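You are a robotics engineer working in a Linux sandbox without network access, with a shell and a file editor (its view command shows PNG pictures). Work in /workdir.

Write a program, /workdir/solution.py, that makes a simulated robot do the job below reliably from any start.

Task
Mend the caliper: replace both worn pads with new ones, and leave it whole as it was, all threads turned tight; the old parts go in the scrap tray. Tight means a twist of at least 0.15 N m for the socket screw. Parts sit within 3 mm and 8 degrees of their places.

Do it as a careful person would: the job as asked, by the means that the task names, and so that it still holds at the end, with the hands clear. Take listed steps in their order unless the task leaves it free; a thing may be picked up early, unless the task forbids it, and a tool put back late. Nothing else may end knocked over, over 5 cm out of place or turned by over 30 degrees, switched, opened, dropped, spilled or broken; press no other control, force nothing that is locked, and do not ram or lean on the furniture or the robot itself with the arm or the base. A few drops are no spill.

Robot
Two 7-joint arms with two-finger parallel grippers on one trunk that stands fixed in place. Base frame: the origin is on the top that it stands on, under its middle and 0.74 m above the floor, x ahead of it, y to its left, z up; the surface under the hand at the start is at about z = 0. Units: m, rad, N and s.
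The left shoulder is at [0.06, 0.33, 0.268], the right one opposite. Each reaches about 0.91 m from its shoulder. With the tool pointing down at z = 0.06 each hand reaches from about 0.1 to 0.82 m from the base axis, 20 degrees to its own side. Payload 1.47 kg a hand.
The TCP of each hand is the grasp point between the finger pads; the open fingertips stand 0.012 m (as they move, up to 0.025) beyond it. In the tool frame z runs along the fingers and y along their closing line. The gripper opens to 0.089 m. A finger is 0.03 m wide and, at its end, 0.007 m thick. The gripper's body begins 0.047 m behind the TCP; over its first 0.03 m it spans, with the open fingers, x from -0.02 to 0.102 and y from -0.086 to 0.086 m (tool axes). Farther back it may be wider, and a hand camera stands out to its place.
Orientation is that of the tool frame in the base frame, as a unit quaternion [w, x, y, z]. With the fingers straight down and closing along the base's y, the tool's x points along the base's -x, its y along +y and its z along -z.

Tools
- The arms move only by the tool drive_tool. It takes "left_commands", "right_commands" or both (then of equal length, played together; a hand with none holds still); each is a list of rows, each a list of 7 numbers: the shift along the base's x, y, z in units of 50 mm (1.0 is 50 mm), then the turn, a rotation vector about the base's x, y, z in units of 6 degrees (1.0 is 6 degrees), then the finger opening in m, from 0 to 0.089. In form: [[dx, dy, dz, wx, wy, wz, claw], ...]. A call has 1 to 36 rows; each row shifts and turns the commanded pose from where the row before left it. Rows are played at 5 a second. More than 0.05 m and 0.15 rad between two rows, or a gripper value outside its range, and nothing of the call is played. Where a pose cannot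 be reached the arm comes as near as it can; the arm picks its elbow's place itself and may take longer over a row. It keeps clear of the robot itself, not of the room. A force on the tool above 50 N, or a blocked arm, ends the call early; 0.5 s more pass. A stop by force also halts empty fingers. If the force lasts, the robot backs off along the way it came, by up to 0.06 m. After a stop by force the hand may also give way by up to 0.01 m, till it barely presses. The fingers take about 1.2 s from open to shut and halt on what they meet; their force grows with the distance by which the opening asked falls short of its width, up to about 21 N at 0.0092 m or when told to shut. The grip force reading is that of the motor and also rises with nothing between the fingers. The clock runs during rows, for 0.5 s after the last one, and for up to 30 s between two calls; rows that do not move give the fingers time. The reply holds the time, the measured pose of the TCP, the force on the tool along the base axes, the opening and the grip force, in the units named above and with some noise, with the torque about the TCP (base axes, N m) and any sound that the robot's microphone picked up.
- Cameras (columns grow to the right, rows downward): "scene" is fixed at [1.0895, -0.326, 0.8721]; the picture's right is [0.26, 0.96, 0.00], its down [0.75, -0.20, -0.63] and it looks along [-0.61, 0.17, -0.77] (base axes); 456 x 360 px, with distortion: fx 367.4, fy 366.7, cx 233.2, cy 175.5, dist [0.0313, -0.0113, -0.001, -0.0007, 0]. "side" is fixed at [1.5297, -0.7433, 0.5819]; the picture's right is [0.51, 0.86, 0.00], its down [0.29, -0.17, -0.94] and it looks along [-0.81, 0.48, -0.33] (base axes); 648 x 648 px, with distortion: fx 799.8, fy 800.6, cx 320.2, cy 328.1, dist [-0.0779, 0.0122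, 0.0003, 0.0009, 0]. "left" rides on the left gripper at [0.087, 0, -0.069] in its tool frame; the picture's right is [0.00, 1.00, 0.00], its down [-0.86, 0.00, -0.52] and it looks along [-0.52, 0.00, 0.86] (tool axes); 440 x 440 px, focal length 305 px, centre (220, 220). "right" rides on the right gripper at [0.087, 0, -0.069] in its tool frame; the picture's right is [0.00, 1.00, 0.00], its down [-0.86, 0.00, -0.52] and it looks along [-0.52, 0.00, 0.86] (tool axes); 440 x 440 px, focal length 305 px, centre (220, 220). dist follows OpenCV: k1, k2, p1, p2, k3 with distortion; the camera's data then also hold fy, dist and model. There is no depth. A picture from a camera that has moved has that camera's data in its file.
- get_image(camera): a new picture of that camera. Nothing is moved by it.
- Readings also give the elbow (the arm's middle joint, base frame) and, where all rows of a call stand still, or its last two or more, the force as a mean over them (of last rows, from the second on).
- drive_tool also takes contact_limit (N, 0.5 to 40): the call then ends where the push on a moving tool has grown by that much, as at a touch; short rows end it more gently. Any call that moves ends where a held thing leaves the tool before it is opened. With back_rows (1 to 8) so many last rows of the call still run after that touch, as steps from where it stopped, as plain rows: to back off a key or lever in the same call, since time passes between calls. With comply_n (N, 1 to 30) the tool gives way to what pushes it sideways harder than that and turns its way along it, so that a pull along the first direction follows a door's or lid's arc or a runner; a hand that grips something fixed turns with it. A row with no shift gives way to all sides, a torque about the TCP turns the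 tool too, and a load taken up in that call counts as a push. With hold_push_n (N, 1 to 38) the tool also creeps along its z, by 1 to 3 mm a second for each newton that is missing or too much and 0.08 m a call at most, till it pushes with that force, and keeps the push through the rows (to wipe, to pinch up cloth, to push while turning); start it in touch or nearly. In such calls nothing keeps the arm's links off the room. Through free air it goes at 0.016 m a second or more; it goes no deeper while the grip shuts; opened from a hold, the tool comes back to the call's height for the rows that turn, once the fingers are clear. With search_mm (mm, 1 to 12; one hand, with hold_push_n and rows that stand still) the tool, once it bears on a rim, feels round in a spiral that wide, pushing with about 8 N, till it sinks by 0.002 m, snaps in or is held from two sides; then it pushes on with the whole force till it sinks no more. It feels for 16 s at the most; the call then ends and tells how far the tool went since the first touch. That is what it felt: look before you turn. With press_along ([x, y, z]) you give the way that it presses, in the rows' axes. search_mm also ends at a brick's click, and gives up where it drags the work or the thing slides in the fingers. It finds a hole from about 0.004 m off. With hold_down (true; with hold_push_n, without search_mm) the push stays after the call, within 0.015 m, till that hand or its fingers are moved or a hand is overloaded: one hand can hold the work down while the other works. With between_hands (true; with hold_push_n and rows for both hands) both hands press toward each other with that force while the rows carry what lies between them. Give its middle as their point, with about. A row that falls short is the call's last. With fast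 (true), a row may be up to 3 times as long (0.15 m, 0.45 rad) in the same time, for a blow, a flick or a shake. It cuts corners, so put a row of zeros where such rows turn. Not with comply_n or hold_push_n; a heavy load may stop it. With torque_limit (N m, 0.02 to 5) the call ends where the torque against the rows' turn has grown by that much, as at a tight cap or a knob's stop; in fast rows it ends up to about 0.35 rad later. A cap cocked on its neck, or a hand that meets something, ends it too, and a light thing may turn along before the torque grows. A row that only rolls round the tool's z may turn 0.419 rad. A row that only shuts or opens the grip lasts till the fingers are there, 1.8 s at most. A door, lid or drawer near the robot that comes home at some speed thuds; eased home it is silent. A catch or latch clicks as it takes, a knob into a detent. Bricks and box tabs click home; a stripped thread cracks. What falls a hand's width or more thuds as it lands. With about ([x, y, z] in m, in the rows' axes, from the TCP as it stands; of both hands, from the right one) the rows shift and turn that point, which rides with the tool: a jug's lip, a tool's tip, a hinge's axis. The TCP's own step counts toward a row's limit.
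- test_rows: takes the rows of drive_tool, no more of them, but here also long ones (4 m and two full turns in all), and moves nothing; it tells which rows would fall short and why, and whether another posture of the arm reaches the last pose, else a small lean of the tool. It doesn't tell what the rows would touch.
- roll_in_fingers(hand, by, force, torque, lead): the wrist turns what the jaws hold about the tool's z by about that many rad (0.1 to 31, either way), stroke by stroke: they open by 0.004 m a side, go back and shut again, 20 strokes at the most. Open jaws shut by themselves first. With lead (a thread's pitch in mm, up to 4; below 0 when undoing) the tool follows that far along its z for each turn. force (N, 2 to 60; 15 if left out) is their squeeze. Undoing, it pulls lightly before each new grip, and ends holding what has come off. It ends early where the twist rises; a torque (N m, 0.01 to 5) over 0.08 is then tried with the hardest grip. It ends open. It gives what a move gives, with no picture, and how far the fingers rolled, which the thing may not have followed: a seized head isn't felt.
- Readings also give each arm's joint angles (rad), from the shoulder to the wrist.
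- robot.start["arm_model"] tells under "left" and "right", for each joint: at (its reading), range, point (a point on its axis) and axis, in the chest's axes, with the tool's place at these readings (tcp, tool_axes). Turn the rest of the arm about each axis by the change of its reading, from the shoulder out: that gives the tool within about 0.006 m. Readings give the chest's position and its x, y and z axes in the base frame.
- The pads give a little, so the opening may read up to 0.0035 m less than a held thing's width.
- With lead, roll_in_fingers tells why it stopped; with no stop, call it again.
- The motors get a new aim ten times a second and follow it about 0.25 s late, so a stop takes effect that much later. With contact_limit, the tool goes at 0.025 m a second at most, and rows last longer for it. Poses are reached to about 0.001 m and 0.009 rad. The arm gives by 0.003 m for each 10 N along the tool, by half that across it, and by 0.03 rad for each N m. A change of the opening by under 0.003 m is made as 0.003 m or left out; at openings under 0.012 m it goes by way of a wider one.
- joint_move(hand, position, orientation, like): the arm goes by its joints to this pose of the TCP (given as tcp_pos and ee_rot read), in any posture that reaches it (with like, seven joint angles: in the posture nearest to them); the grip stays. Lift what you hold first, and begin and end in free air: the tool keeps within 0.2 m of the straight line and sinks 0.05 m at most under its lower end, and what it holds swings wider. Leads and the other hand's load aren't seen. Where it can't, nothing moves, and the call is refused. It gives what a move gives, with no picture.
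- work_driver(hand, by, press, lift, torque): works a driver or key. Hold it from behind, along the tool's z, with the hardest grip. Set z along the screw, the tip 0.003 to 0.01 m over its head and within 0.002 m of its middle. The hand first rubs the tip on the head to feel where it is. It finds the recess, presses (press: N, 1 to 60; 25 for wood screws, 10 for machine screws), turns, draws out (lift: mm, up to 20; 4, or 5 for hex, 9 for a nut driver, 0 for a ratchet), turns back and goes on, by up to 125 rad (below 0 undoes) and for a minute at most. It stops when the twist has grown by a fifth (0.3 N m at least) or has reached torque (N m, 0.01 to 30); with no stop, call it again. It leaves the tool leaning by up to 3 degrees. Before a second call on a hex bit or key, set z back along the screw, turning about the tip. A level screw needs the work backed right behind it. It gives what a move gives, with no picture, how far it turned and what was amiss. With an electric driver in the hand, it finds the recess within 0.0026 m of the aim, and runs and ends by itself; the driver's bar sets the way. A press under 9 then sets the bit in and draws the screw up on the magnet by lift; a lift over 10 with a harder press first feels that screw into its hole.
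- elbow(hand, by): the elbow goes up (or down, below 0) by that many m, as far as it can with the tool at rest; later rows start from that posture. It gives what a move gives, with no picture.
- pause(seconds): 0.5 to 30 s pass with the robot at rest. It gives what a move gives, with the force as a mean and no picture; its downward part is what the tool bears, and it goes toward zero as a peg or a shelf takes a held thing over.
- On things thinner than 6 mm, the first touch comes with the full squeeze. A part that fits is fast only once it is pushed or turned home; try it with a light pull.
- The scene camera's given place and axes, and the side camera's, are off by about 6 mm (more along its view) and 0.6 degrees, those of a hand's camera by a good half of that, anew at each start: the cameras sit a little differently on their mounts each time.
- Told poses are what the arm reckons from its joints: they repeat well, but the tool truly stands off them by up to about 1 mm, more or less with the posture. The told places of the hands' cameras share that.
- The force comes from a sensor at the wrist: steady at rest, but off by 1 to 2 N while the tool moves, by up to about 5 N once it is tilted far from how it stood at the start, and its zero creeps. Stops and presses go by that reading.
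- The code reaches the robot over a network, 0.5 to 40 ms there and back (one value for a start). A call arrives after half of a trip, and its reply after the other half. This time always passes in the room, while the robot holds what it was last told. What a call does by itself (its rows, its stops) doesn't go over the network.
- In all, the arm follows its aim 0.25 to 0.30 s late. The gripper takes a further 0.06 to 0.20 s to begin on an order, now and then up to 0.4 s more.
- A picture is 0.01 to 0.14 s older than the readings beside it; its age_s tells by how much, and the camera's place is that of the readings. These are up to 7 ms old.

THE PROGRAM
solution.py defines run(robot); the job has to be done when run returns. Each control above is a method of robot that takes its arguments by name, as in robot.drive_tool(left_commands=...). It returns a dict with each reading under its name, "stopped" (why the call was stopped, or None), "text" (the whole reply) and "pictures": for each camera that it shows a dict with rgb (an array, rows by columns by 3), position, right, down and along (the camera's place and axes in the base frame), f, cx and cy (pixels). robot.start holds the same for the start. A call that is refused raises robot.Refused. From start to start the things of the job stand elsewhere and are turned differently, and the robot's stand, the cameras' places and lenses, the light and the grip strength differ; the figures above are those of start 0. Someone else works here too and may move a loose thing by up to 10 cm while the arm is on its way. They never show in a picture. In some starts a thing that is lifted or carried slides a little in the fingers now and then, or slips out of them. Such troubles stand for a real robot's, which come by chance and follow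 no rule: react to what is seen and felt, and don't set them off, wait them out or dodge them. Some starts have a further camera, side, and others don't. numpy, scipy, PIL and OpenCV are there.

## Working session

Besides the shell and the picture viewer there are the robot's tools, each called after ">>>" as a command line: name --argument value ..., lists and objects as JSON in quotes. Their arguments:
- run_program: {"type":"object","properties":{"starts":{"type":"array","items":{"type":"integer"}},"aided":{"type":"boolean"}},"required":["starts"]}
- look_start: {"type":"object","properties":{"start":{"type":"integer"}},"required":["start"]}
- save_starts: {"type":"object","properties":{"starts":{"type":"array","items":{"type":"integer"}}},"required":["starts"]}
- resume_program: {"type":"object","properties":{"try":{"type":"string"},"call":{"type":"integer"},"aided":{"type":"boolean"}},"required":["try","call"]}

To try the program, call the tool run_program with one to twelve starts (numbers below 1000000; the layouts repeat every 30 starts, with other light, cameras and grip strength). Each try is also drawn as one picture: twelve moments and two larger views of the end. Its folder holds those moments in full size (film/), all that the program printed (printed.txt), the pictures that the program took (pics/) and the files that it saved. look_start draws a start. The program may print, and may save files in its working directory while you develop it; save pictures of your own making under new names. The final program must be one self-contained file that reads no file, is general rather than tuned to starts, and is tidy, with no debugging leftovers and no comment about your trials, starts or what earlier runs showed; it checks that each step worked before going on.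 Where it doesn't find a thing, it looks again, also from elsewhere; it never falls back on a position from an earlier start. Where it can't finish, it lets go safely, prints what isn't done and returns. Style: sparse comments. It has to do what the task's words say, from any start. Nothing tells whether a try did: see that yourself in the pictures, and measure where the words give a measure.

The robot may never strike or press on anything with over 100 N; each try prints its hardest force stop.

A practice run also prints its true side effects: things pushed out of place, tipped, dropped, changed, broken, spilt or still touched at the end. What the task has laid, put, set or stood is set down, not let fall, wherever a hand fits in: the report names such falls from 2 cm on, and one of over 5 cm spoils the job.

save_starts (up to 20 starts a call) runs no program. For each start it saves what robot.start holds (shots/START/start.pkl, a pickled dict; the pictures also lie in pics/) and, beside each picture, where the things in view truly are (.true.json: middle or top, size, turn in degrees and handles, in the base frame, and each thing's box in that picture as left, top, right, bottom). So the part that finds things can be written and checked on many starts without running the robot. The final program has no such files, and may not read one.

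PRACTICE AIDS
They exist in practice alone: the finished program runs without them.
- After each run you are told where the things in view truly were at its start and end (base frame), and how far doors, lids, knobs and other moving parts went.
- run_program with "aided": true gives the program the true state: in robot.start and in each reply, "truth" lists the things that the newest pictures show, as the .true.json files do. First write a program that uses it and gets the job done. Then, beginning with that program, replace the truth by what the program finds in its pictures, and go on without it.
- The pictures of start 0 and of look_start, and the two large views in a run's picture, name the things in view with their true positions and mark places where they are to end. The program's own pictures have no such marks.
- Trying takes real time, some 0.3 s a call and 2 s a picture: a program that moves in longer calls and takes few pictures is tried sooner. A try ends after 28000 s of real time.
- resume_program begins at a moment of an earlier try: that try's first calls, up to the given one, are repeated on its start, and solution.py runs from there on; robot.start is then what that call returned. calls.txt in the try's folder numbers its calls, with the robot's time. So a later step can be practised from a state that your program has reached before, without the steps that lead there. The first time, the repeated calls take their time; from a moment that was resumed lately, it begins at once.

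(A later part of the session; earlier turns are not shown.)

```bash
cd /workdir; ls; cat src/10_head.py src/20_shapes.py
```

```text
P0.pkl
base0.py
base1.py
build.py
dev.py
devtail.py
e1.py
e2.py
e3.py
g1.py
g2.py
g3.py
g4.py
g5.py
g6.py
geo.py
lib.py
mont.py
pics
runs
shots
solution.py
src
start0
summ.py
t1.py
t2.py
t3.py
t4.py
t5.py
t6.py
t7.py
v
"""Replaces both brake pads of a caliper: screws, bar, springs and pads out, then all back in."""
import copy
import itertools
from collections import namedtuple

import cv2
import numpy as np
from scipy.optimize import least_squares
from scipy.spatial.transform import Rotation

X, Y, Z = np.eye(3)
MM = 0.001
rad = np.radians
norm = np.linalg.norm


# ---------------------------------------------------------------- poses

def turn(vector):
    return cv2.Rodrigues(np.asarray(vector, float))[0]


def turn_of(R):
    return Rotation.from_matrix(R[:3, :3]).as_rotvec()


def pose(p=(0, 0, 0), R=None):
    T = np.eye(4)
    T[:3, 3] = p
    if R is not None:
        T[:3, :3] = R
    return T


def spin(vector):
    return pose(R=turn(vector))


def flat(x, y, yaw, z=0.0):
    return pose((x, y, z), turn(Z * yaw))


def inv(T):
    return pose(-T[:3, :3].T @ T[:3, 3], T[:3, :3].T)


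def at(T, points):
    return np.asarray(points, float) @ T[:3, :3].T + T[:3, 3]


def yaw_of(T):
    return np.arctan2(T[1, 0], T[0, 0])


def wrap(angle):
    return (angle + np.pi) % (2 * np.pi) - np.pi


def nudged(T, twist):
    """T shifted by twist[:3] and turned by twist[3:] about its own origin, in the outer axes."""
    return pose(T[:3, 3] + twist[:3], turn(twist[3:]) @ T[:3, :3])


def gap_between(A, B):
    return np.r_[B[:3, 3] - A[:3, 3], turn_of(B[:3, :3] @ A[:3, :3].T)]


DOWN = np.diag([-1.0, 1.0, -1.0, 1.0])


def box(x0, x1, y0, y1, z0, z1):
    """A box from its bounds in mm, as (pose of its middle, half sizes)."""
    lo, hi = np.array([x0, y0, z0]) * MM, np.array([x1, y1, z1]) * MM
    return pose((lo + hi) / 2), np.abs(hi - lo) / 2


def placed(T, boxes):
    return [(T @ B, half) for B, half in boxes]


def grown(boxes, margin):
    return [(B, half + margin) for B, half in boxes]


def clearance(balls, boxes):
    """The least gap between any of the balls (x, y, z, radius) and any of the boxes."""
    least = 1.0
    for B, half in boxes:
        d = np.abs((balls[:, :3] - B[:3, 3]) @ B[:3, :3]) - half
        least = min(least, (norm(np.maximum(d, 0), axis=1) + np.minimum(d.max(1), 0) - balls[:, 3]).min())
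    return least


def hidden(eye, points, boxes, slack=0.6 * MM):
    """Which points lie behind one of the boxes, seen from eye."""
    out = np.zeros(len(points), bool)
    for B, half in boxes:
        o = (eye - B[:3, 3]) @ B[:3, :3]
        d = (points - eye) @ B[:3, :3] + 1e-12
        h = np.maximum(half - slack, 0.1 * MM)
        a, b = (-h - o) / d, (h - o) / d
        near, far = np.minimum(a, b).max(1), np.maximum(a, b).min(1)
        out |= (near < far) & (near < 1) & (far > 0)
    return out


# ---------------------------------------------------------------- shapes (mm)

def line(a, b, count):
    """Points on a straight edge, each with the edge's direction."""
    a, b = np.array(a, float), np.array(b, float)
    along = (b - a) / norm(b - a)
    return np.c_[np.linspace(a + 1.2 * along, b - 1.2 * along, count), np.tile(along, (count, 1))]


def outline(corners, counts):
    return np.vstack([line(a, b, n) for a, b, n in zip(corners, corners[1:], counts) if n])


def frame(x, y, z, nx, ny):
    return outline([(-x, -y, z), (x, -y, z), (x, y, z), (-x, y, z), (-x, -y, z)], (nx, ny, nx, ny))


def ring(x, y, z, radius, count=16):
    c, s = np.cos(np.arange(count) * 2 * np.pi / count), np.sin(np.arange(count) * 2 * np.pi / count)
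    return np.c_[x + radius * c, y + radius * s, z + 0 * c, -s, c, 0 * c]


def mirrored(axes, *edges):
    edges = np.vstack(edges)
    for axis in axes:
        edges = np.vstack([edges, edges * np.tile(1 - 2 * np.eye(3)['xy'.index(axis)], 2)])
    return edges


def twinned(axes, *blocks):
    blocks = list(blocks)
    for k in (2 * 'xy'.index(axis) for axis in axes):
        blocks += [b[:k] + (-b[k + 1], -b[k]) + b[k + 2:] for b in blocks if b[k] != -b[k + 1]]
    return blocks


# bounds of hue (degrees), saturation and brightness against the bench's
TINTS = {
    'red': ((-8, 10), (0.42, 2), (0.15, 9)),
    'orange': ((13, 26), (0.55, 2), (0.5, 9)),
    'yellow': ((38, 56), (0.45, 2), (0.6, 9)),
    'wood': ((25, 37), (0.3, 0.65), (0.3, 9)),
    'brown': ((11, 25), (0.42, 0.75), (0.15, 1.05)),
    'blue': ((212, 240), (0.35, 2), (0.12, 9)),
    'slate': ((195, 235), (0.08, 0.4), (0.15, 0.8)),
    'black': ((-99, 399), (-1, 0.3), (-1, 0.62)),
    'white': ((-99, 399), (-1, 0.14), (1.1, 9)),
}
TINT = {name: k for k, name in enumerate(TINTS)}


class Shape:
    """Boxes for clearance and hiding, sharp edges for fitting and coloured dots for searching."""

    def __init__(self, blocks, edges, pitch=8.0):
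        self.boxes = [box(*b[:6]) for b in blocks]
        self.edges = np.vstack(edges) * [MM, MM, MM, 1, 1, 1]
        dots = [np.zeros((0, 4))]
        for b in (b for b in blocks if len(b) > 6):
            lo, hi = np.array(b[0:6:2], float), np.array(b[1:6:2], float)
            counts = np.maximum(np.round((hi - lo) / pitch), 1).astype(int)
            grid = [l + (h - l) * (np.arange(n) + 0.5) / n for l, h, n in zip(lo, hi, counts)]
            for axis, bound in itertools.product(range(3), (lo, hi)):
                face = grid[:axis] + [[bound[axis]]] + grid[axis + 1:]
                dots.append(list(itertools.product(*face, [TINT[b[6]]])))
        dots = np.vstack(dots)
        self.dots, self.tints = dots[:, :3] * MM, dots[:, 3].astype(int)

    def joined(self, other, T):
        """This shape with another one standing at T in it."""
        both = copy.copy(self)
        both.boxes = self.boxes + placed(T, other.boxes)
        moved = np.c_[at(T, other.edges[:, :3]), other.edges[:, 3:] @ T[:3, :3].T]
        both.edges = np.vstack([self.edges, moved])
        both.dots, both.tints = np.vstack([self.dots, at(T, other.dots)]), np.r_[self.tints, other.tints]
        return both


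def pad_shape(tint, lining):
    """Origin under the middle of the back plate; the lining faces +y."""
    plate = outline([(0, 2.5, 68), (15, 2.5, 68), (15, 2.5, 52), (52, 2.5, 52), (52, 2.5, 0), (0, 2.5, 0)],
                    (5, 4, 10, 12, 10))
    return Shape(
        [(-52, 52, -2.5, 2.5, 0, 52, tint), (-15, 15, -2.5, 2.5, 52, 68, tint), (-42, 42, 2.5, lining, 3, 49)],
        [mirrored('xy', plate),
         mirrored('x', outline([(1, lining, 49), (42.2, lining, 49), (42.2, lining, 3)], (8, 6)))], 5.0)


# x runs along the pads and y along the bar; the origin is on the bench
CALIPER = Shape(
    twinned('xy', (-127, 127, -80, 80, 0, 6, 'slate'), (-96, 96, -58, 58, 6, 36, 'slate'),
            (-81, 81, 30, 49, 30, 84.5, 'red'), (55, 81, -30, 30, 30, 84.5, 'red'),
            (20, 52, 49, 68, 42, 74, 'red'), (-17, 17, 45, 76, 45, 108.8, 'red'),
            (14, 17, 45, 76, 108.8, 114.6), (-17, 17, 73, 76, 108.8, 114.6),
            (43.2, 54.6, -20.3, 20.3, 40, 85.3), (-43, 43, -9, 9, 30, 72), (66, 76, 33, 43, 84, 100)),
    [mirrored('x', outline([(43.2, -20.3, 85.3), (54.6, -20.3, 85.3), (54.6, 20.3, 85.3), (43.2, 20.3, 85.3),
                            (43.2, -20.3, 85.3)], (5, 14, 5, 14)), line((81.7, -36, 84.1), (81.7, 36, 84.1), 16)),
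     mirrored('xy', line((20, 49.5, 84.1), (68, 49.5, 84.1), 10), line((17, 46, 114.6), (17, 74, 114.6), 10)),
     mirrored('y', line((-50, 29.7, 85.1), (50, 29.7, 85.1), 20), line((-13, 76, 114.6), (13, 76, 114.6), 10),
              ring(0, 58, 108.8, 4.7))], 14.0)
BAR = Shape(
    twinned('y', (-12, 12, -71, 71, 0, 11.3, 'black'), (-12, 12, -32, 32, 11.3, 19.5, 'black'),
            (-12, 12, 32, 37, 11.3, 15.4)),
    [mirrored('xy', outline([(0, 32.1, 19.5), (12, 32.1, 19.5), (12, 0, 19.5)], (4, 10)),
              outline([(0, 42, 11.3), (12, 42, 11.3), (12, 71, 11.3), (0, 71, 11.3)], (4, 8, 4)),
              outline([(12, 0, 0), (12, 71, 0), (0, 71, 0)], (12, 4)))])
SCREW = Shape([(-4.6, 4.6, -4.6, 4.6, 0, 8), (-3, 3, -3, 3, -20, 0)], [ring(0, 0, 8, 6.4, 20)])
SPRING = Shape(
    twinned('x', (-17.6, 17.6, -5.2, 5.2, 16.4, 18), (16, 17.6, -5.2, 5.2, 0, 18), (17.6, 40, -6.6, 6.6, -0.4, 1.2)),
    [frame(17.6, 5.25, 18, 10, 4),
     mirrored('xy', outline([(17.6, 5.25, 18), (17.6, 5.25, 1.2), (17.6, 6.6, 1.2), (40.1, 6.6, 1.2), (40.1, 0, 1.2)],
                            (5, 0, 7, 3)))])
WORN_PAD, NEW_PAD = pad_shape('brown', 7.5), pad_shape('blue', 13.8)
# origin at the tip; the handle lies along x
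KEY = Shape(
    [(-34.5, 34.5, -5, 5, 79, 90), (-31, 31, -8.8, 8.8, 79, 90, 'yellow'), (-31, 31, -5, 5, 75, 95, 'yellow'),
     (-2.6, 2.6, -2.6, 2.6, 0, 75)],
    [frame(31.3, 5.05, 95, 18, 6),
     mirrored('y', line((-31, 9, 90.4), (31, 9, 90.4), 16), line((-31, 9, 78.7), (31, 9, 78.7), 10),
              line((0, 3.25, 1), (0, 3.25, 60), 14)),
     mirrored('x', line((35, -5, 90.4), (35, 5, 90.4), 6), line((35, -5, 78.7), (35, 5, 78.7), 6),
              line((3, -2.3, 0), (3, 2.3, 0), 6))], 6.0)
HOLDER = Shape(
    [(-65.8, 65.8, -24.9, 24.9, 0, 35.8, 'wood')],
    [frame(65.9, 25, 35.8, 20, 10), frame(65.9, 25, 0, 12, 6),
     ring(-35, 0, 35.8, 5.1, 12), ring(11.4, 0, 35.8, 5.4, 12), ring(47.2, 0, 35.8, 5.4, 12)], 12.0)
RACK = Shape(
    twinned('xy', (-66, 66, 34.7, 48, 0, 25.8, 'wood'), (-66, 66, -14.7, 14.7, 0, 25.8, 'wood'),
            (54.3, 66, 14.7, 34.7, 0, 25.8, 'wood'), (-66, 66, -48, 48, 0, 5.8)),
    [frame(66.1, 48.1, 25.8, 20, 16), frame(66.1, 48.1, 0, 12, 10),
     mirrored('y', frame(54.3, 10, 25.8, 14, 5) + [0, 24.7, 0, 0, 0, 0])], 12.0)
TRAY = Shape(
    twinned('xy', (-85, 85, -85, 85, 0, 4, 'orange'), (-85, 85, 80, 85, 4, 30, 'orange'),
            (80, 85, -80, 80, 4, 30, 'orange')),
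    [frame(85, 85, 30, 20, 20), frame(85, 85, 0, 12, 12)], 22.0)
BOARD = Shape(
    [(-210, 210, 0, 4, 0, 302), (-190, -115, 0, 0, 158, 178, 'red'), (-75, 25, 0, 0, 25, 52, 'red'),
     (72, 88, 0, 0, 25, 95, 'red'), (165, 180, 0, 0, 25, 95, 'red'), (30, 200, 0, 0, 275, 295, 'white'),
     (-200, 200, 0, 0, 132, 148, 'white'), (42, 66, 0, 0, 10, 120, 'white'), (186, 206, 0, 0, 10, 120, 'white')],
    [outline([(-210, 0, 0), (210, 0, 0), (210, 0, 302), (-210, 0, 302), (-210, 0, 0)], (30, 24, 30, 24))], 14.0)
LEAFLET = Shape([(-210, 210, -92, 96, 0, 2), (-3, 3, -20, 80, 0, 120)], [np.zeros((0, 6))]).joined(
    BOARD, pose((0, -0.096, 0.003), turn(X * -0.524)))

BAR_SEAT = pose((0, 0, 0.109))
SCREWS_IN_BAR = [pose((0, s * 0.058, 0.011)) for s in (-1, 1)]
SPRING_SEATS = [pose((0, s * 0.0241, 0.09)) for s in (-1, 1)]
PAD_SEATS = [flat(0, -0.0243, 0, 0.038), flat(0, 0.0243, np.pi, 0.038)]
PADS_IN_RACK = [pose((0, s * 0.0247 - 0.00625, 0.0058), turn(X * -0.075)) for s in (-1, 1)]
KEY_IN_HOLDER = flat(-0.035, 0, np.pi / 2, 0.006)
```

```bash
cd /workdir; cat src/30_vision.py src/40_arm.py
```

```text
# ---------------------------------------------------------------- pictures

def camera_pose(picture):
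    u, _, vt = np.linalg.svd(np.c_[picture['right'], picture['down'], picture['along']])
    return pose(picture['position'], u @ vt)


class View:
    """One picture with its camera's pose and the boxes of the hand that may hide things in it."""

    def __init__(self, picture, mount=np.eye(4), blinds=()):
        self.rgb = np.asarray(picture['rgb'])[..., :3]
        self.told = camera_pose(picture)
        self.camera = self.told @ mount
        self.focal = np.array([picture['f'], picture.get('fy', picture['f'])])
        self.centre = np.array([picture['cx'], picture['cy']]) - 0.5
        self.dist = np.asarray(picture.get('dist', np.zeros(5)))
        self.size = np.array(self.rgb.shape[1::-1])
        self.blinds = list(blinds)
        self.tone = cv2.GaussianBlur(np.sqrt(self.rgb.astype(np.float32) / 255 + 0.02), (0, 0), 0.7)
        self.cache = {}

    def pixels(self, q):
        """Pixels of points given in the camera's frame."""
        p = np.clip(q[..., :2] / np.maximum(q[..., 2:], 1e-3), -1.5, 1.5)
        if self.dist.any():
            r2 = (p ** 2).sum(-1, keepdims=True)
            p = p * (1 + self.dist[0] * r2 + self.dist[1] * r2 ** 2)
        return p * self.focal + self.centre

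    def project(self, points):
        return self.pixels(at(inv(self.camera), points))

    def inside(self, uv, rim=3):
        return ((uv > rim) & (uv < self.size - 1 - rim)).all(-1)

    def read(self, maps, uv, layer):
        """Values of the layers at pixels, and which of the pixels are in the picture."""
        u, v = (np.clip(uv[..., k] + 0.5, 0, self.size[k] - 1).astype(int) for k in (0, 1))
        return maps[layer, v, u], self.inside(uv, 1)

    def tint_maps(self):
        if 'tints' not in self.cache:
            rgb = cv2.GaussianBlur(self.rgb.astype(np.float32), (0, 0), 0.8) + 2
            plain = (rgb.max(2) < 1.35 * rgb.min(2)) & (rgb.mean(2) > 60)
            rgb = rgb / np.median(rgb[plain] if plain.any() else rgb.reshape(-1, 3), axis=0)
            hsv = cv2.cvtColor(rgb.astype(np.float32), cv2.COLOR_RGB2HSV)
            hsv[..., 0] = (hsv[..., 0] + 60) % 360 - 60
            self.cache['tints'] = np.array([
                np.clip(np.minimum(hsv - lo, hi - hsv) / [6, 0.1, 0.15] + 0.5, 0, 1).prod(2)
                for lo, hi in (np.transpose(bounds) for bounds in TINTS.values())], np.float32)
        return self.cache['tints']

    def edge_maps(self, reach):
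        """For eight directions, how near each pixel is to an edge that runs across it."""
        if reach not in self.cache:
            gx, gy = (cv2.Sobel(self.tone, -1, *d, scale=1 / 8) for d in ((1, 0), (0, 1)))
            xx, xy, yy = (gx * gx).sum(2), (gx * gy).sum(2), (gy * gy).sum(2)
            strength, angle = np.sqrt(xx + yy), 0.5 * np.arctan2(2 * xy, xx - yy)
            v, u = np.indices(strength.shape, np.float32)
            sides = [cv2.remap(strength, u + s * np.cos(angle), v + s * np.sin(angle), cv2.INTER_LINEAR)
                     for s in (-1, 1)]
            crest = (strength >= np.maximum(*sides)) & (strength > 0.014)
            maps = []
            for k in range(8):
                ours = crest & (np.abs(np.cos(angle - k * np.pi / 8)) > np.cos(0.3))
                distance = cv2.distanceTransform((~ours).astype(np.uint8), cv2.DIST_L2, 3)
                maps.append(np.exp(-0.5 * (np.minimum(distance, 50) / reach) ** 2))
            self.cache[reach] = np.array(maps)
        return self.cache[reach]

    def edges_of(self, shape, T, others):
        """The shape's edge points that show, with their pixels and the normals there."""
        points = at(T, shape.edges[:, :3])
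        shows = ~hidden(self.camera[:3, 3], points, placed(T, shape.boxes) + others + self.blinds)
        uv = self.project(points[shows])
        along = self.project(points[shows] + shape.edges[shows, 3:] @ T[:3, :3].T * MM) - uv
        normals = along[:, ::-1] * [-1, 1] / (norm(along, axis=1, keepdims=True) + 1e-9)
        return points[shows], uv, normals

    def edge_offsets(self, uv, normals, radius):
        """How far along each normal the likeliest edge lies, and a weight for it."""
        steps = np.arange(-radius - 1, radius + 1.01, 0.25)
        probe = (uv[:, None] + normals[:, None] * steps[:, None]).astype(np.float32)
        tone = cv2.remap(self.tone, probe[..., 0], probe[..., 1], cv2.INTER_CUBIC)
        rise, steps = norm(tone[:, 4:] - tone[:, :-4], axis=2), steps[3:-3]
        before, mid, after = rise[:, :-2], rise[:, 1:-1], rise[:, 2:]
        merit = (mid >= before) * (mid > after) * np.minimum(mid, 0.12) * np.exp(-0.85 * (steps / radius) ** 2)
        best = np.arange(len(uv)), merit.argmax(1)
        fine = 0.125 * (before - after)[best] / np.minimum((before - 2 * mid + after)[best], -1e-9)
        found = (merit[best] > 0) & (mid[best] > 0.015) & self.inside(uv)
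        return steps[best[1]] + np.clip(fine, -0.25, 0.25), found * np.minimum(mid[best] / 0.06, 1)


def grid(a, b, span, step):
    """Shifts on a square lattice in the plane of the directions a and b."""
    ticks = np.arange(-round(span / step), round(span / step) + 1) * step
    return (ticks[:, None, None] * a + ticks[:, None] * b).reshape(-1, 3)


def thinned(count, most):
    return np.linspace(0, count - 1, min(count, most)).astype(int)


def scan(shape, poses, shifts, views, others=(), blur=2 * MM):
    """The best of the poses, each tried with each shift, by edges and colours; with its score from 0 to 1."""
    best = -1, poses[0]
    for T in poses:
        total, count = np.zeros((2, 2, len(shifts)))
        for view in views:
            to_camera = inv(view.camera)
            moves = (shifts @ to_camera[:3, :3].T)[:, None]
            points, _, normals = view.edges_of(shape, T, list(others))
            layers = np.round(np.arctan2(normals[:, 1], normals[:, 0]) / (np.pi / 8)).astype(int) % 8
            reach = np.clip(np.round(blur * view.focal[0] / norm(poses[0][:3, 3] - view.camera[:3, 3])), 1, 8)
            dots = at(T, shape.dots)
            shows = ~hidden(view.camera[:3, 3], dots, placed(T, shape.boxes) + list(others) + view.blinds)
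            for k, (maps, points, layers) in enumerate([(view.edge_maps(reach), points, layers),
                                                        (view.tint_maps(), dots[shows], shape.tints[shows])]):
                some = thinned(len(points), 120)
                values, inside = view.read(maps, view.pixels(at(to_camera, points[some]) + moves), layers[some])
                total[k] += (values * inside).sum(1)
                count[k] += inside.sum(1)
        scores = (total / (count + 12))[:2 if len(shape.dots) else 1].mean(0)
        if scores.max() > best[0]:
            best = scores.max(), pose(T[:3, 3] + shifts[scores.argmax()], T[:3, :3])
    return best


def refine(shape, T, views, spread, others=(), axes=None, radii=(4, 3, 2.5, 2, 1.5, 1.5)):
    """Fits the edges. The pose may move by about spread (3 shifts, 3 turns) in the frame axes.

    Gives the pose and the share of the edge points that lie on an edge."""
    axes = T if axes is None else axes
    start, twist, share = T, np.zeros(6), 0.0
    for radius in radii:
        A, b, hits = [np.diag(1 / np.asarray(spread))], [-twist / spread], []
        for view in views:
            points, uv, normals = view.edges_of(shape, T, list(others))
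            if not view.inside(uv).any():
                continue
            offsets, weights = view.edge_offsets(uv, normals, radius)
            hits += list(((np.abs(offsets) < 0.9) & (weights > 0.3))[view.inside(uv)])
            ways = [np.tile(w, (len(uv), 1)) for w in axes[:3, :3].T]
            ways += [np.cross(w, points - axes[:3, 3]) for w in ways]
            slopes = np.array([((view.project(points + w * 1e-5) - uv) * normals).sum(1) / 1e-5 for w in ways]).T
            weights = np.sqrt(weights / (1 + (offsets / (0.35 * radius)) ** 2)) / 0.7
            A.append(slopes * weights[:, None])
            b.append(offsets * weights)
        twist = twist + np.linalg.lstsq(np.vstack(A), np.concatenate(b), rcond=None)[0]
        T = axes @ nudged(np.eye(4), twist) @ inv(axes) @ start
        share = sum(hits) / (len(hits) + 5)
    return T, share


def spread_of(x, y, z, rx, ry, rz):
    """A spread from mm and degrees."""
    return np.r_[np.array([x, y, z]) * MM, rad([rx, ry, rz])]


STANDING = spread_of(5, 5, 0.4, 0.15, 0.15, 4)


def yawed(T, angles):
    return [nudged(T, np.r_[0, 0, 0, 0, 0, a]) for a in rad(angles)]


def search(shape, poses, views, span, others=()):
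    """Finds a thing that stands on the bench within span of one of the poses."""
    _, T = scan(shape, poses, grid(X, Y, span, 6 * MM), views, others, 4 * MM)
    return scan(shape, yawed(T, np.arange(-8, 9, 2)), grid(X, Y, 7.5 * MM, 1.5 * MM), views, others, 1.2 * MM)


def likely_spots(views, tint, height, width, count):
    """The places on the bench where most of a colour shows at that height."""
    x, y = np.meshgrid(np.arange(-0.1, 1.05, 0.01), np.arange(-0.95, 0.95, 0.01))
    total, seen = np.zeros(x.shape), np.full(x.shape, 0.5)
    for view in views:
        values, inside = view.read(view.tint_maps(), view.project(np.dstack([x, y, 0 * x + height])), TINT[tint])
        total, seen = total + values * inside, seen + inside
    heat, spots = cv2.GaussianBlur(total / seen, (0, 0), width / 0.03), []
    for _ in range(count):
        k = heat.argmax()
        spots.append((x.flat[k], y.flat[k]))
        heat[np.hypot(x - x.flat[k], y - y.flat[k]) < max(0.6 * width, 0.05)] = -1
    return spots


def mount_from(shape, T, views):
    """The hand camera's true pose against its told one, and the pose of the shape, from several views."""
    points = shape.edges[::4, :3]
    targets = []
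    for view in views:
        _, own = search(shape, yawed(T, (-10, 0, 10)), [view], 24 * MM)
        own, share = refine(shape, own, [view], spread_of(4, 4, 6, 1, 1, 2), axes=own @ pose(Z * 0.1),
                            radii=(5, 4, 3, 3, 2, 2, 1.5, 1.5))
        if share > 0.5:
            targets.append((view, view.project(at(own, points))))
    if len(targets) < 3:
        return None
    spread = np.r_[spread_of(4, 4, 5, 0.6, 0.6, 0.6), spread_of(30, 30, 0.3, 0.05, 0.05, 20)]

    def misses(x):
        mount, stand = nudged(np.eye(4), (x * spread)[:6]), nudged(T, (x * spread)[6:])
        return np.concatenate([x] + [0.2 * (view.pixels(at(inv(view.told @ mount) @ stand, points)) - uv).ravel()
                                     for view, uv in targets])

    x = least_squares(misses, np.zeros(12), loss='soft_l1').x
    if np.sqrt(np.mean(misses(x)[12:] ** 2)) / 0.2 > 1.2:
        return None
    return nudged(np.eye(4), (x * spread)[:6]), nudged(T, (x * spread)[6:])

# ---------------------------------------------------------------- the arm

class Trouble(Exception):
    """A step did not work."""


OPEN = 0.089
ROBOT = [box(-55, 55, -55, 55, 0, 150), box(-70, 25, -25, 25, 150, 500), box(-140, 0, -25, 25, 500, 1000),
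         box(-10, 130, 260, 400, 0, 330), box(-10, 130, -400, -260, 0, 330)]


def tip_at(opening):
    """How far the fingertips stand beyond the TCP."""
    return np.interp(opening, (0.025, 0.04, 0.06, 0.075, 0.089), (0.0253, 0.0243, 0.0214, 0.0177, 0.0125))


def hand_balls(opening):
    """Balls that fill the fingers, the gripper's body and the camera, in the tool frame."""
    side, tip = opening / 2 / MM, tip_at(opening) / MM
    finger = [(x, side + 3.3, tip - up, 3.2) for x in (-11.7, -6, 0, 6, 11.7) for up in (3.2, 8, 13)]
    finger += [(x, side + 6, tip - up, 6) for x in (-9, 0, 9) for up in (21, 29, 37)]
    finger += [(x, side + y, tip - up, r) for x in (-6, 6) for y, up, r in ((10, 46, 10), (17, 54, 10), (24, 62, 11))]
    finger += [(0, side / 2 + 32, -60, 20), (0, 25, -85, 32)]
    body = [(0, 0, -125, 52), (0, 0, -175, 47), (83, 0, -82, 30), (60, 0, -110, 28)]
    return np.array(finger + [(x, -y, z, r) for x, y, z, r in finger] + body) * MM


def finger_boxes(opening):
    side, tip = opening / 2 / MM, tip_at(opening) / MM
    blocks = twinned('y', (-17, 17, side - 1.5, side + 9, tip - 45, tip + 1.5),
                     (-17, 17, side, side + 14, tip - 45, tip - 13), (-18, 18, side - 6, side + 40, -80, tip - 37))
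    return [box(*b) for b in blocks]


def balls_at(T, balls):
    return np.c_[at(T, balls[:, :3]), balls[:, 3]]


class Arm:
    """One arm: its readings, its kinematics and its moves."""

    def __init__(self, robot, side):
        self.robot, self.side = robot, side
        model = robot.start['arm_model'][side]
        chest = pose(robot.start['chest position'], np.transpose(robot.start['chest axes']))
        self.zero, self.limits = np.array(model['at']), np.array(model['range'])
        self.points, self.axes = at(chest, model['point']), np.array(model['axis']) @ chest[:3, :3].T
        self.axes /= norm(self.axes, axis=1, keepdims=True)
        self.shoulder = self.points[1]
        self.mount = np.eye(4)
        self.note(robot.start)
        self.home, self.aim, self.claw = self.pose, self.pose, OPEN

    def note(self, reply):
        def reading(name):
            return np.array(reply[f'{self.side}_{name}'], float)

        self.pose = pose(reading('tcp_pos'), Rotation.from_quat(np.roll(reading('ee_rot'), -1)).as_matrix())
        self.joints, self.opening = reading('joint angles'), float(reading('opening'))
        self.force = reading('mean force' if f'{self.side}_mean force' in reply else 'wrist_force')
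        self.moment = reading('moment')
        self.stopped = reply['stopped']
        return reply

    def chain(self, joints):
        """The tool's pose and each joint's point and axis at these angles."""
        T, points, axes = np.eye(4), [], []
        for point, axis, angle in zip(self.points, self.axes, joints - self.zero):
            points.append(T[:3, :3] @ point + T[:3, 3])
            axes.append(T[:3, :3] @ axis)
            R = turn(axis * angle)
            T = T @ pose(point - R @ point, R)
        return T @ self.home, np.array(points), np.array(axes)

    def posture(self, T, seed=None, roll=2.7):
        """Joint angles for the pose T with the elbow up and room to every limit, or None."""
        wrist = at(T, -0.247 * Z) - self.shoulder
        if norm(wrist) > 0.73:
            return None
        if seed is None:
            heading = np.arctan2(wrist[1], wrist[0]) * self.axes[0, 2]
            seed = np.array([heading, 2 * norm(wrist) - 0.8, 0, 3.4 - 2.8 * norm(wrist), 0, 0.8, 0])
            own, _, axes = self.chain(seed)
            seed[6] = yaw_of(inv(own) @ T) * (axes[6] @ own[:3, 2])
        joints = np.array(seed, float)
        for _ in range(30):
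            own, points, axes = self.chain(joints)
            miss = gap_between(own, T) * [1, 1, 1, 0.3, 0.3, 0.3]
            J = np.vstack([np.cross(axes, own[:3, 3] - points).T, 0.3 * axes.T, 0.01 * np.eye(7)[2]])
            step = np.linalg.solve(J.T @ J + 1e-5 * np.eye(7), J.T @ np.r_[miss, -0.01 * joints[2]])
            joints += step / max(1, norm(step) / 0.5)
            if norm(step) < 0.005:
                break
        joints[6] = wrap(joints[6])
        lo, hi = self.limits.T + [[0.06], [-0.06]]
        good = norm(miss) < 0.002 and (joints > lo).all() and (joints < hi).all()
        return joints if good and abs(joints[6]) < roll and joints[3] > 0.7 else None

    def link_balls(self, joints):
        tool, points, axes = self.chain(joints)
        wrist, flange = points[4], at(tool, -0.247 * Z)
        root = wrist - axes[4] * (axes[4] @ (wrist - points[3]))
        chain = [(self.shoulder, points[2], 0.068), (points[2], points[3], 0.078), (points[3], root, 0.07),
                 (root, wrist, 0.058), (wrist, flange, 0.066)]
        return tool, np.array([np.r_[a + (b - a) * k, r] for a, b, r in chain for k in (0.2, 0.4, 0.6, 0.8, 1)])

    def jump(self, T, joints):
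        """Goes by the joints to the pose T in the given posture."""
        quaternion = np.roll(Rotation.from_matrix(T[:3, :3]).as_quat(), 1)
        self.note(self.robot.joint_move(hand=self.side, position=T[:3, 3].tolist(),
                                        orientation=quaternion.tolist(), like=list(map(float, joints))))
        self.aim = self.pose if self.stopped else T

    def play(self, steps, **options):
        """Plays steps, each a pose and an opening. True if nothing stopped them."""
        for first in range(0, len(steps), 36):
            rows = []
            for T, claw in steps[first:first + 36]:
                rows.append((gap_between(self.aim, T) / np.repeat([0.05, rad(6)], 3)).tolist() + [float(claw)])
                self.aim, self.claw = T, claw
            self.note(self.robot.drive_tool(**{f'{self.side}_commands': rows}, **options))
            if self.stopped:
                self.aim = self.pose
                return False
        return True

    def leg(self, A, B, step=0.035, claw=None):
        """Steps on the straight way from A to B."""
        gap = gap_between(A, B)
        count = int(np.ceil(max(norm(gap[:3]) / step, norm(gap[3:]) / 0.14, 1e-6) - 1e-9))
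        return [(nudged(A, gap * k / count), self.claw if claw is None else claw) for k in range(1, count + 1)]

    def roll(self, A, angle, step=0.4):
        """Steps that turn A about the upright through its TCP."""
        count = int(np.ceil(abs(angle) / step))
        return [(nudged(A, np.r_[0, 0, 0, 0, 0, angle * k / count]), self.claw) for k in range(1, count + 1)]

    def move(self, T, step=0.035, claw=None, **options):
        return self.play(self.leg(self.aim, T, step, claw), **options)

    def grip(self, claw):
        return self.play([(self.aim, claw)] * 2)

    def rest(self):
        return self.play([(self.aim, self.claw)] * 3)

    def settle(self, T, point, within=0.35 * MM):
        """Trims the aim until a point that rides with the tool is where T puts it. Gives the trim."""
        for _ in range(4):
            miss = at(T, point) - at(self.pose, point)
            if norm(miss[:2]) < within or norm(miss) > 0.006:
                break
            self.play([(nudged(self.aim, np.r_[miss, 0, 0, 0]), self.claw)] * 2)
        return self.aim[:3, 3] - T[:3, 3]

    def view(self):
        picture = self.robot.get_image(camera=self.side)['pictures'][self.side]
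        return View(picture, self.mount, placed(self.pose, finger_boxes(self.opening)))
```

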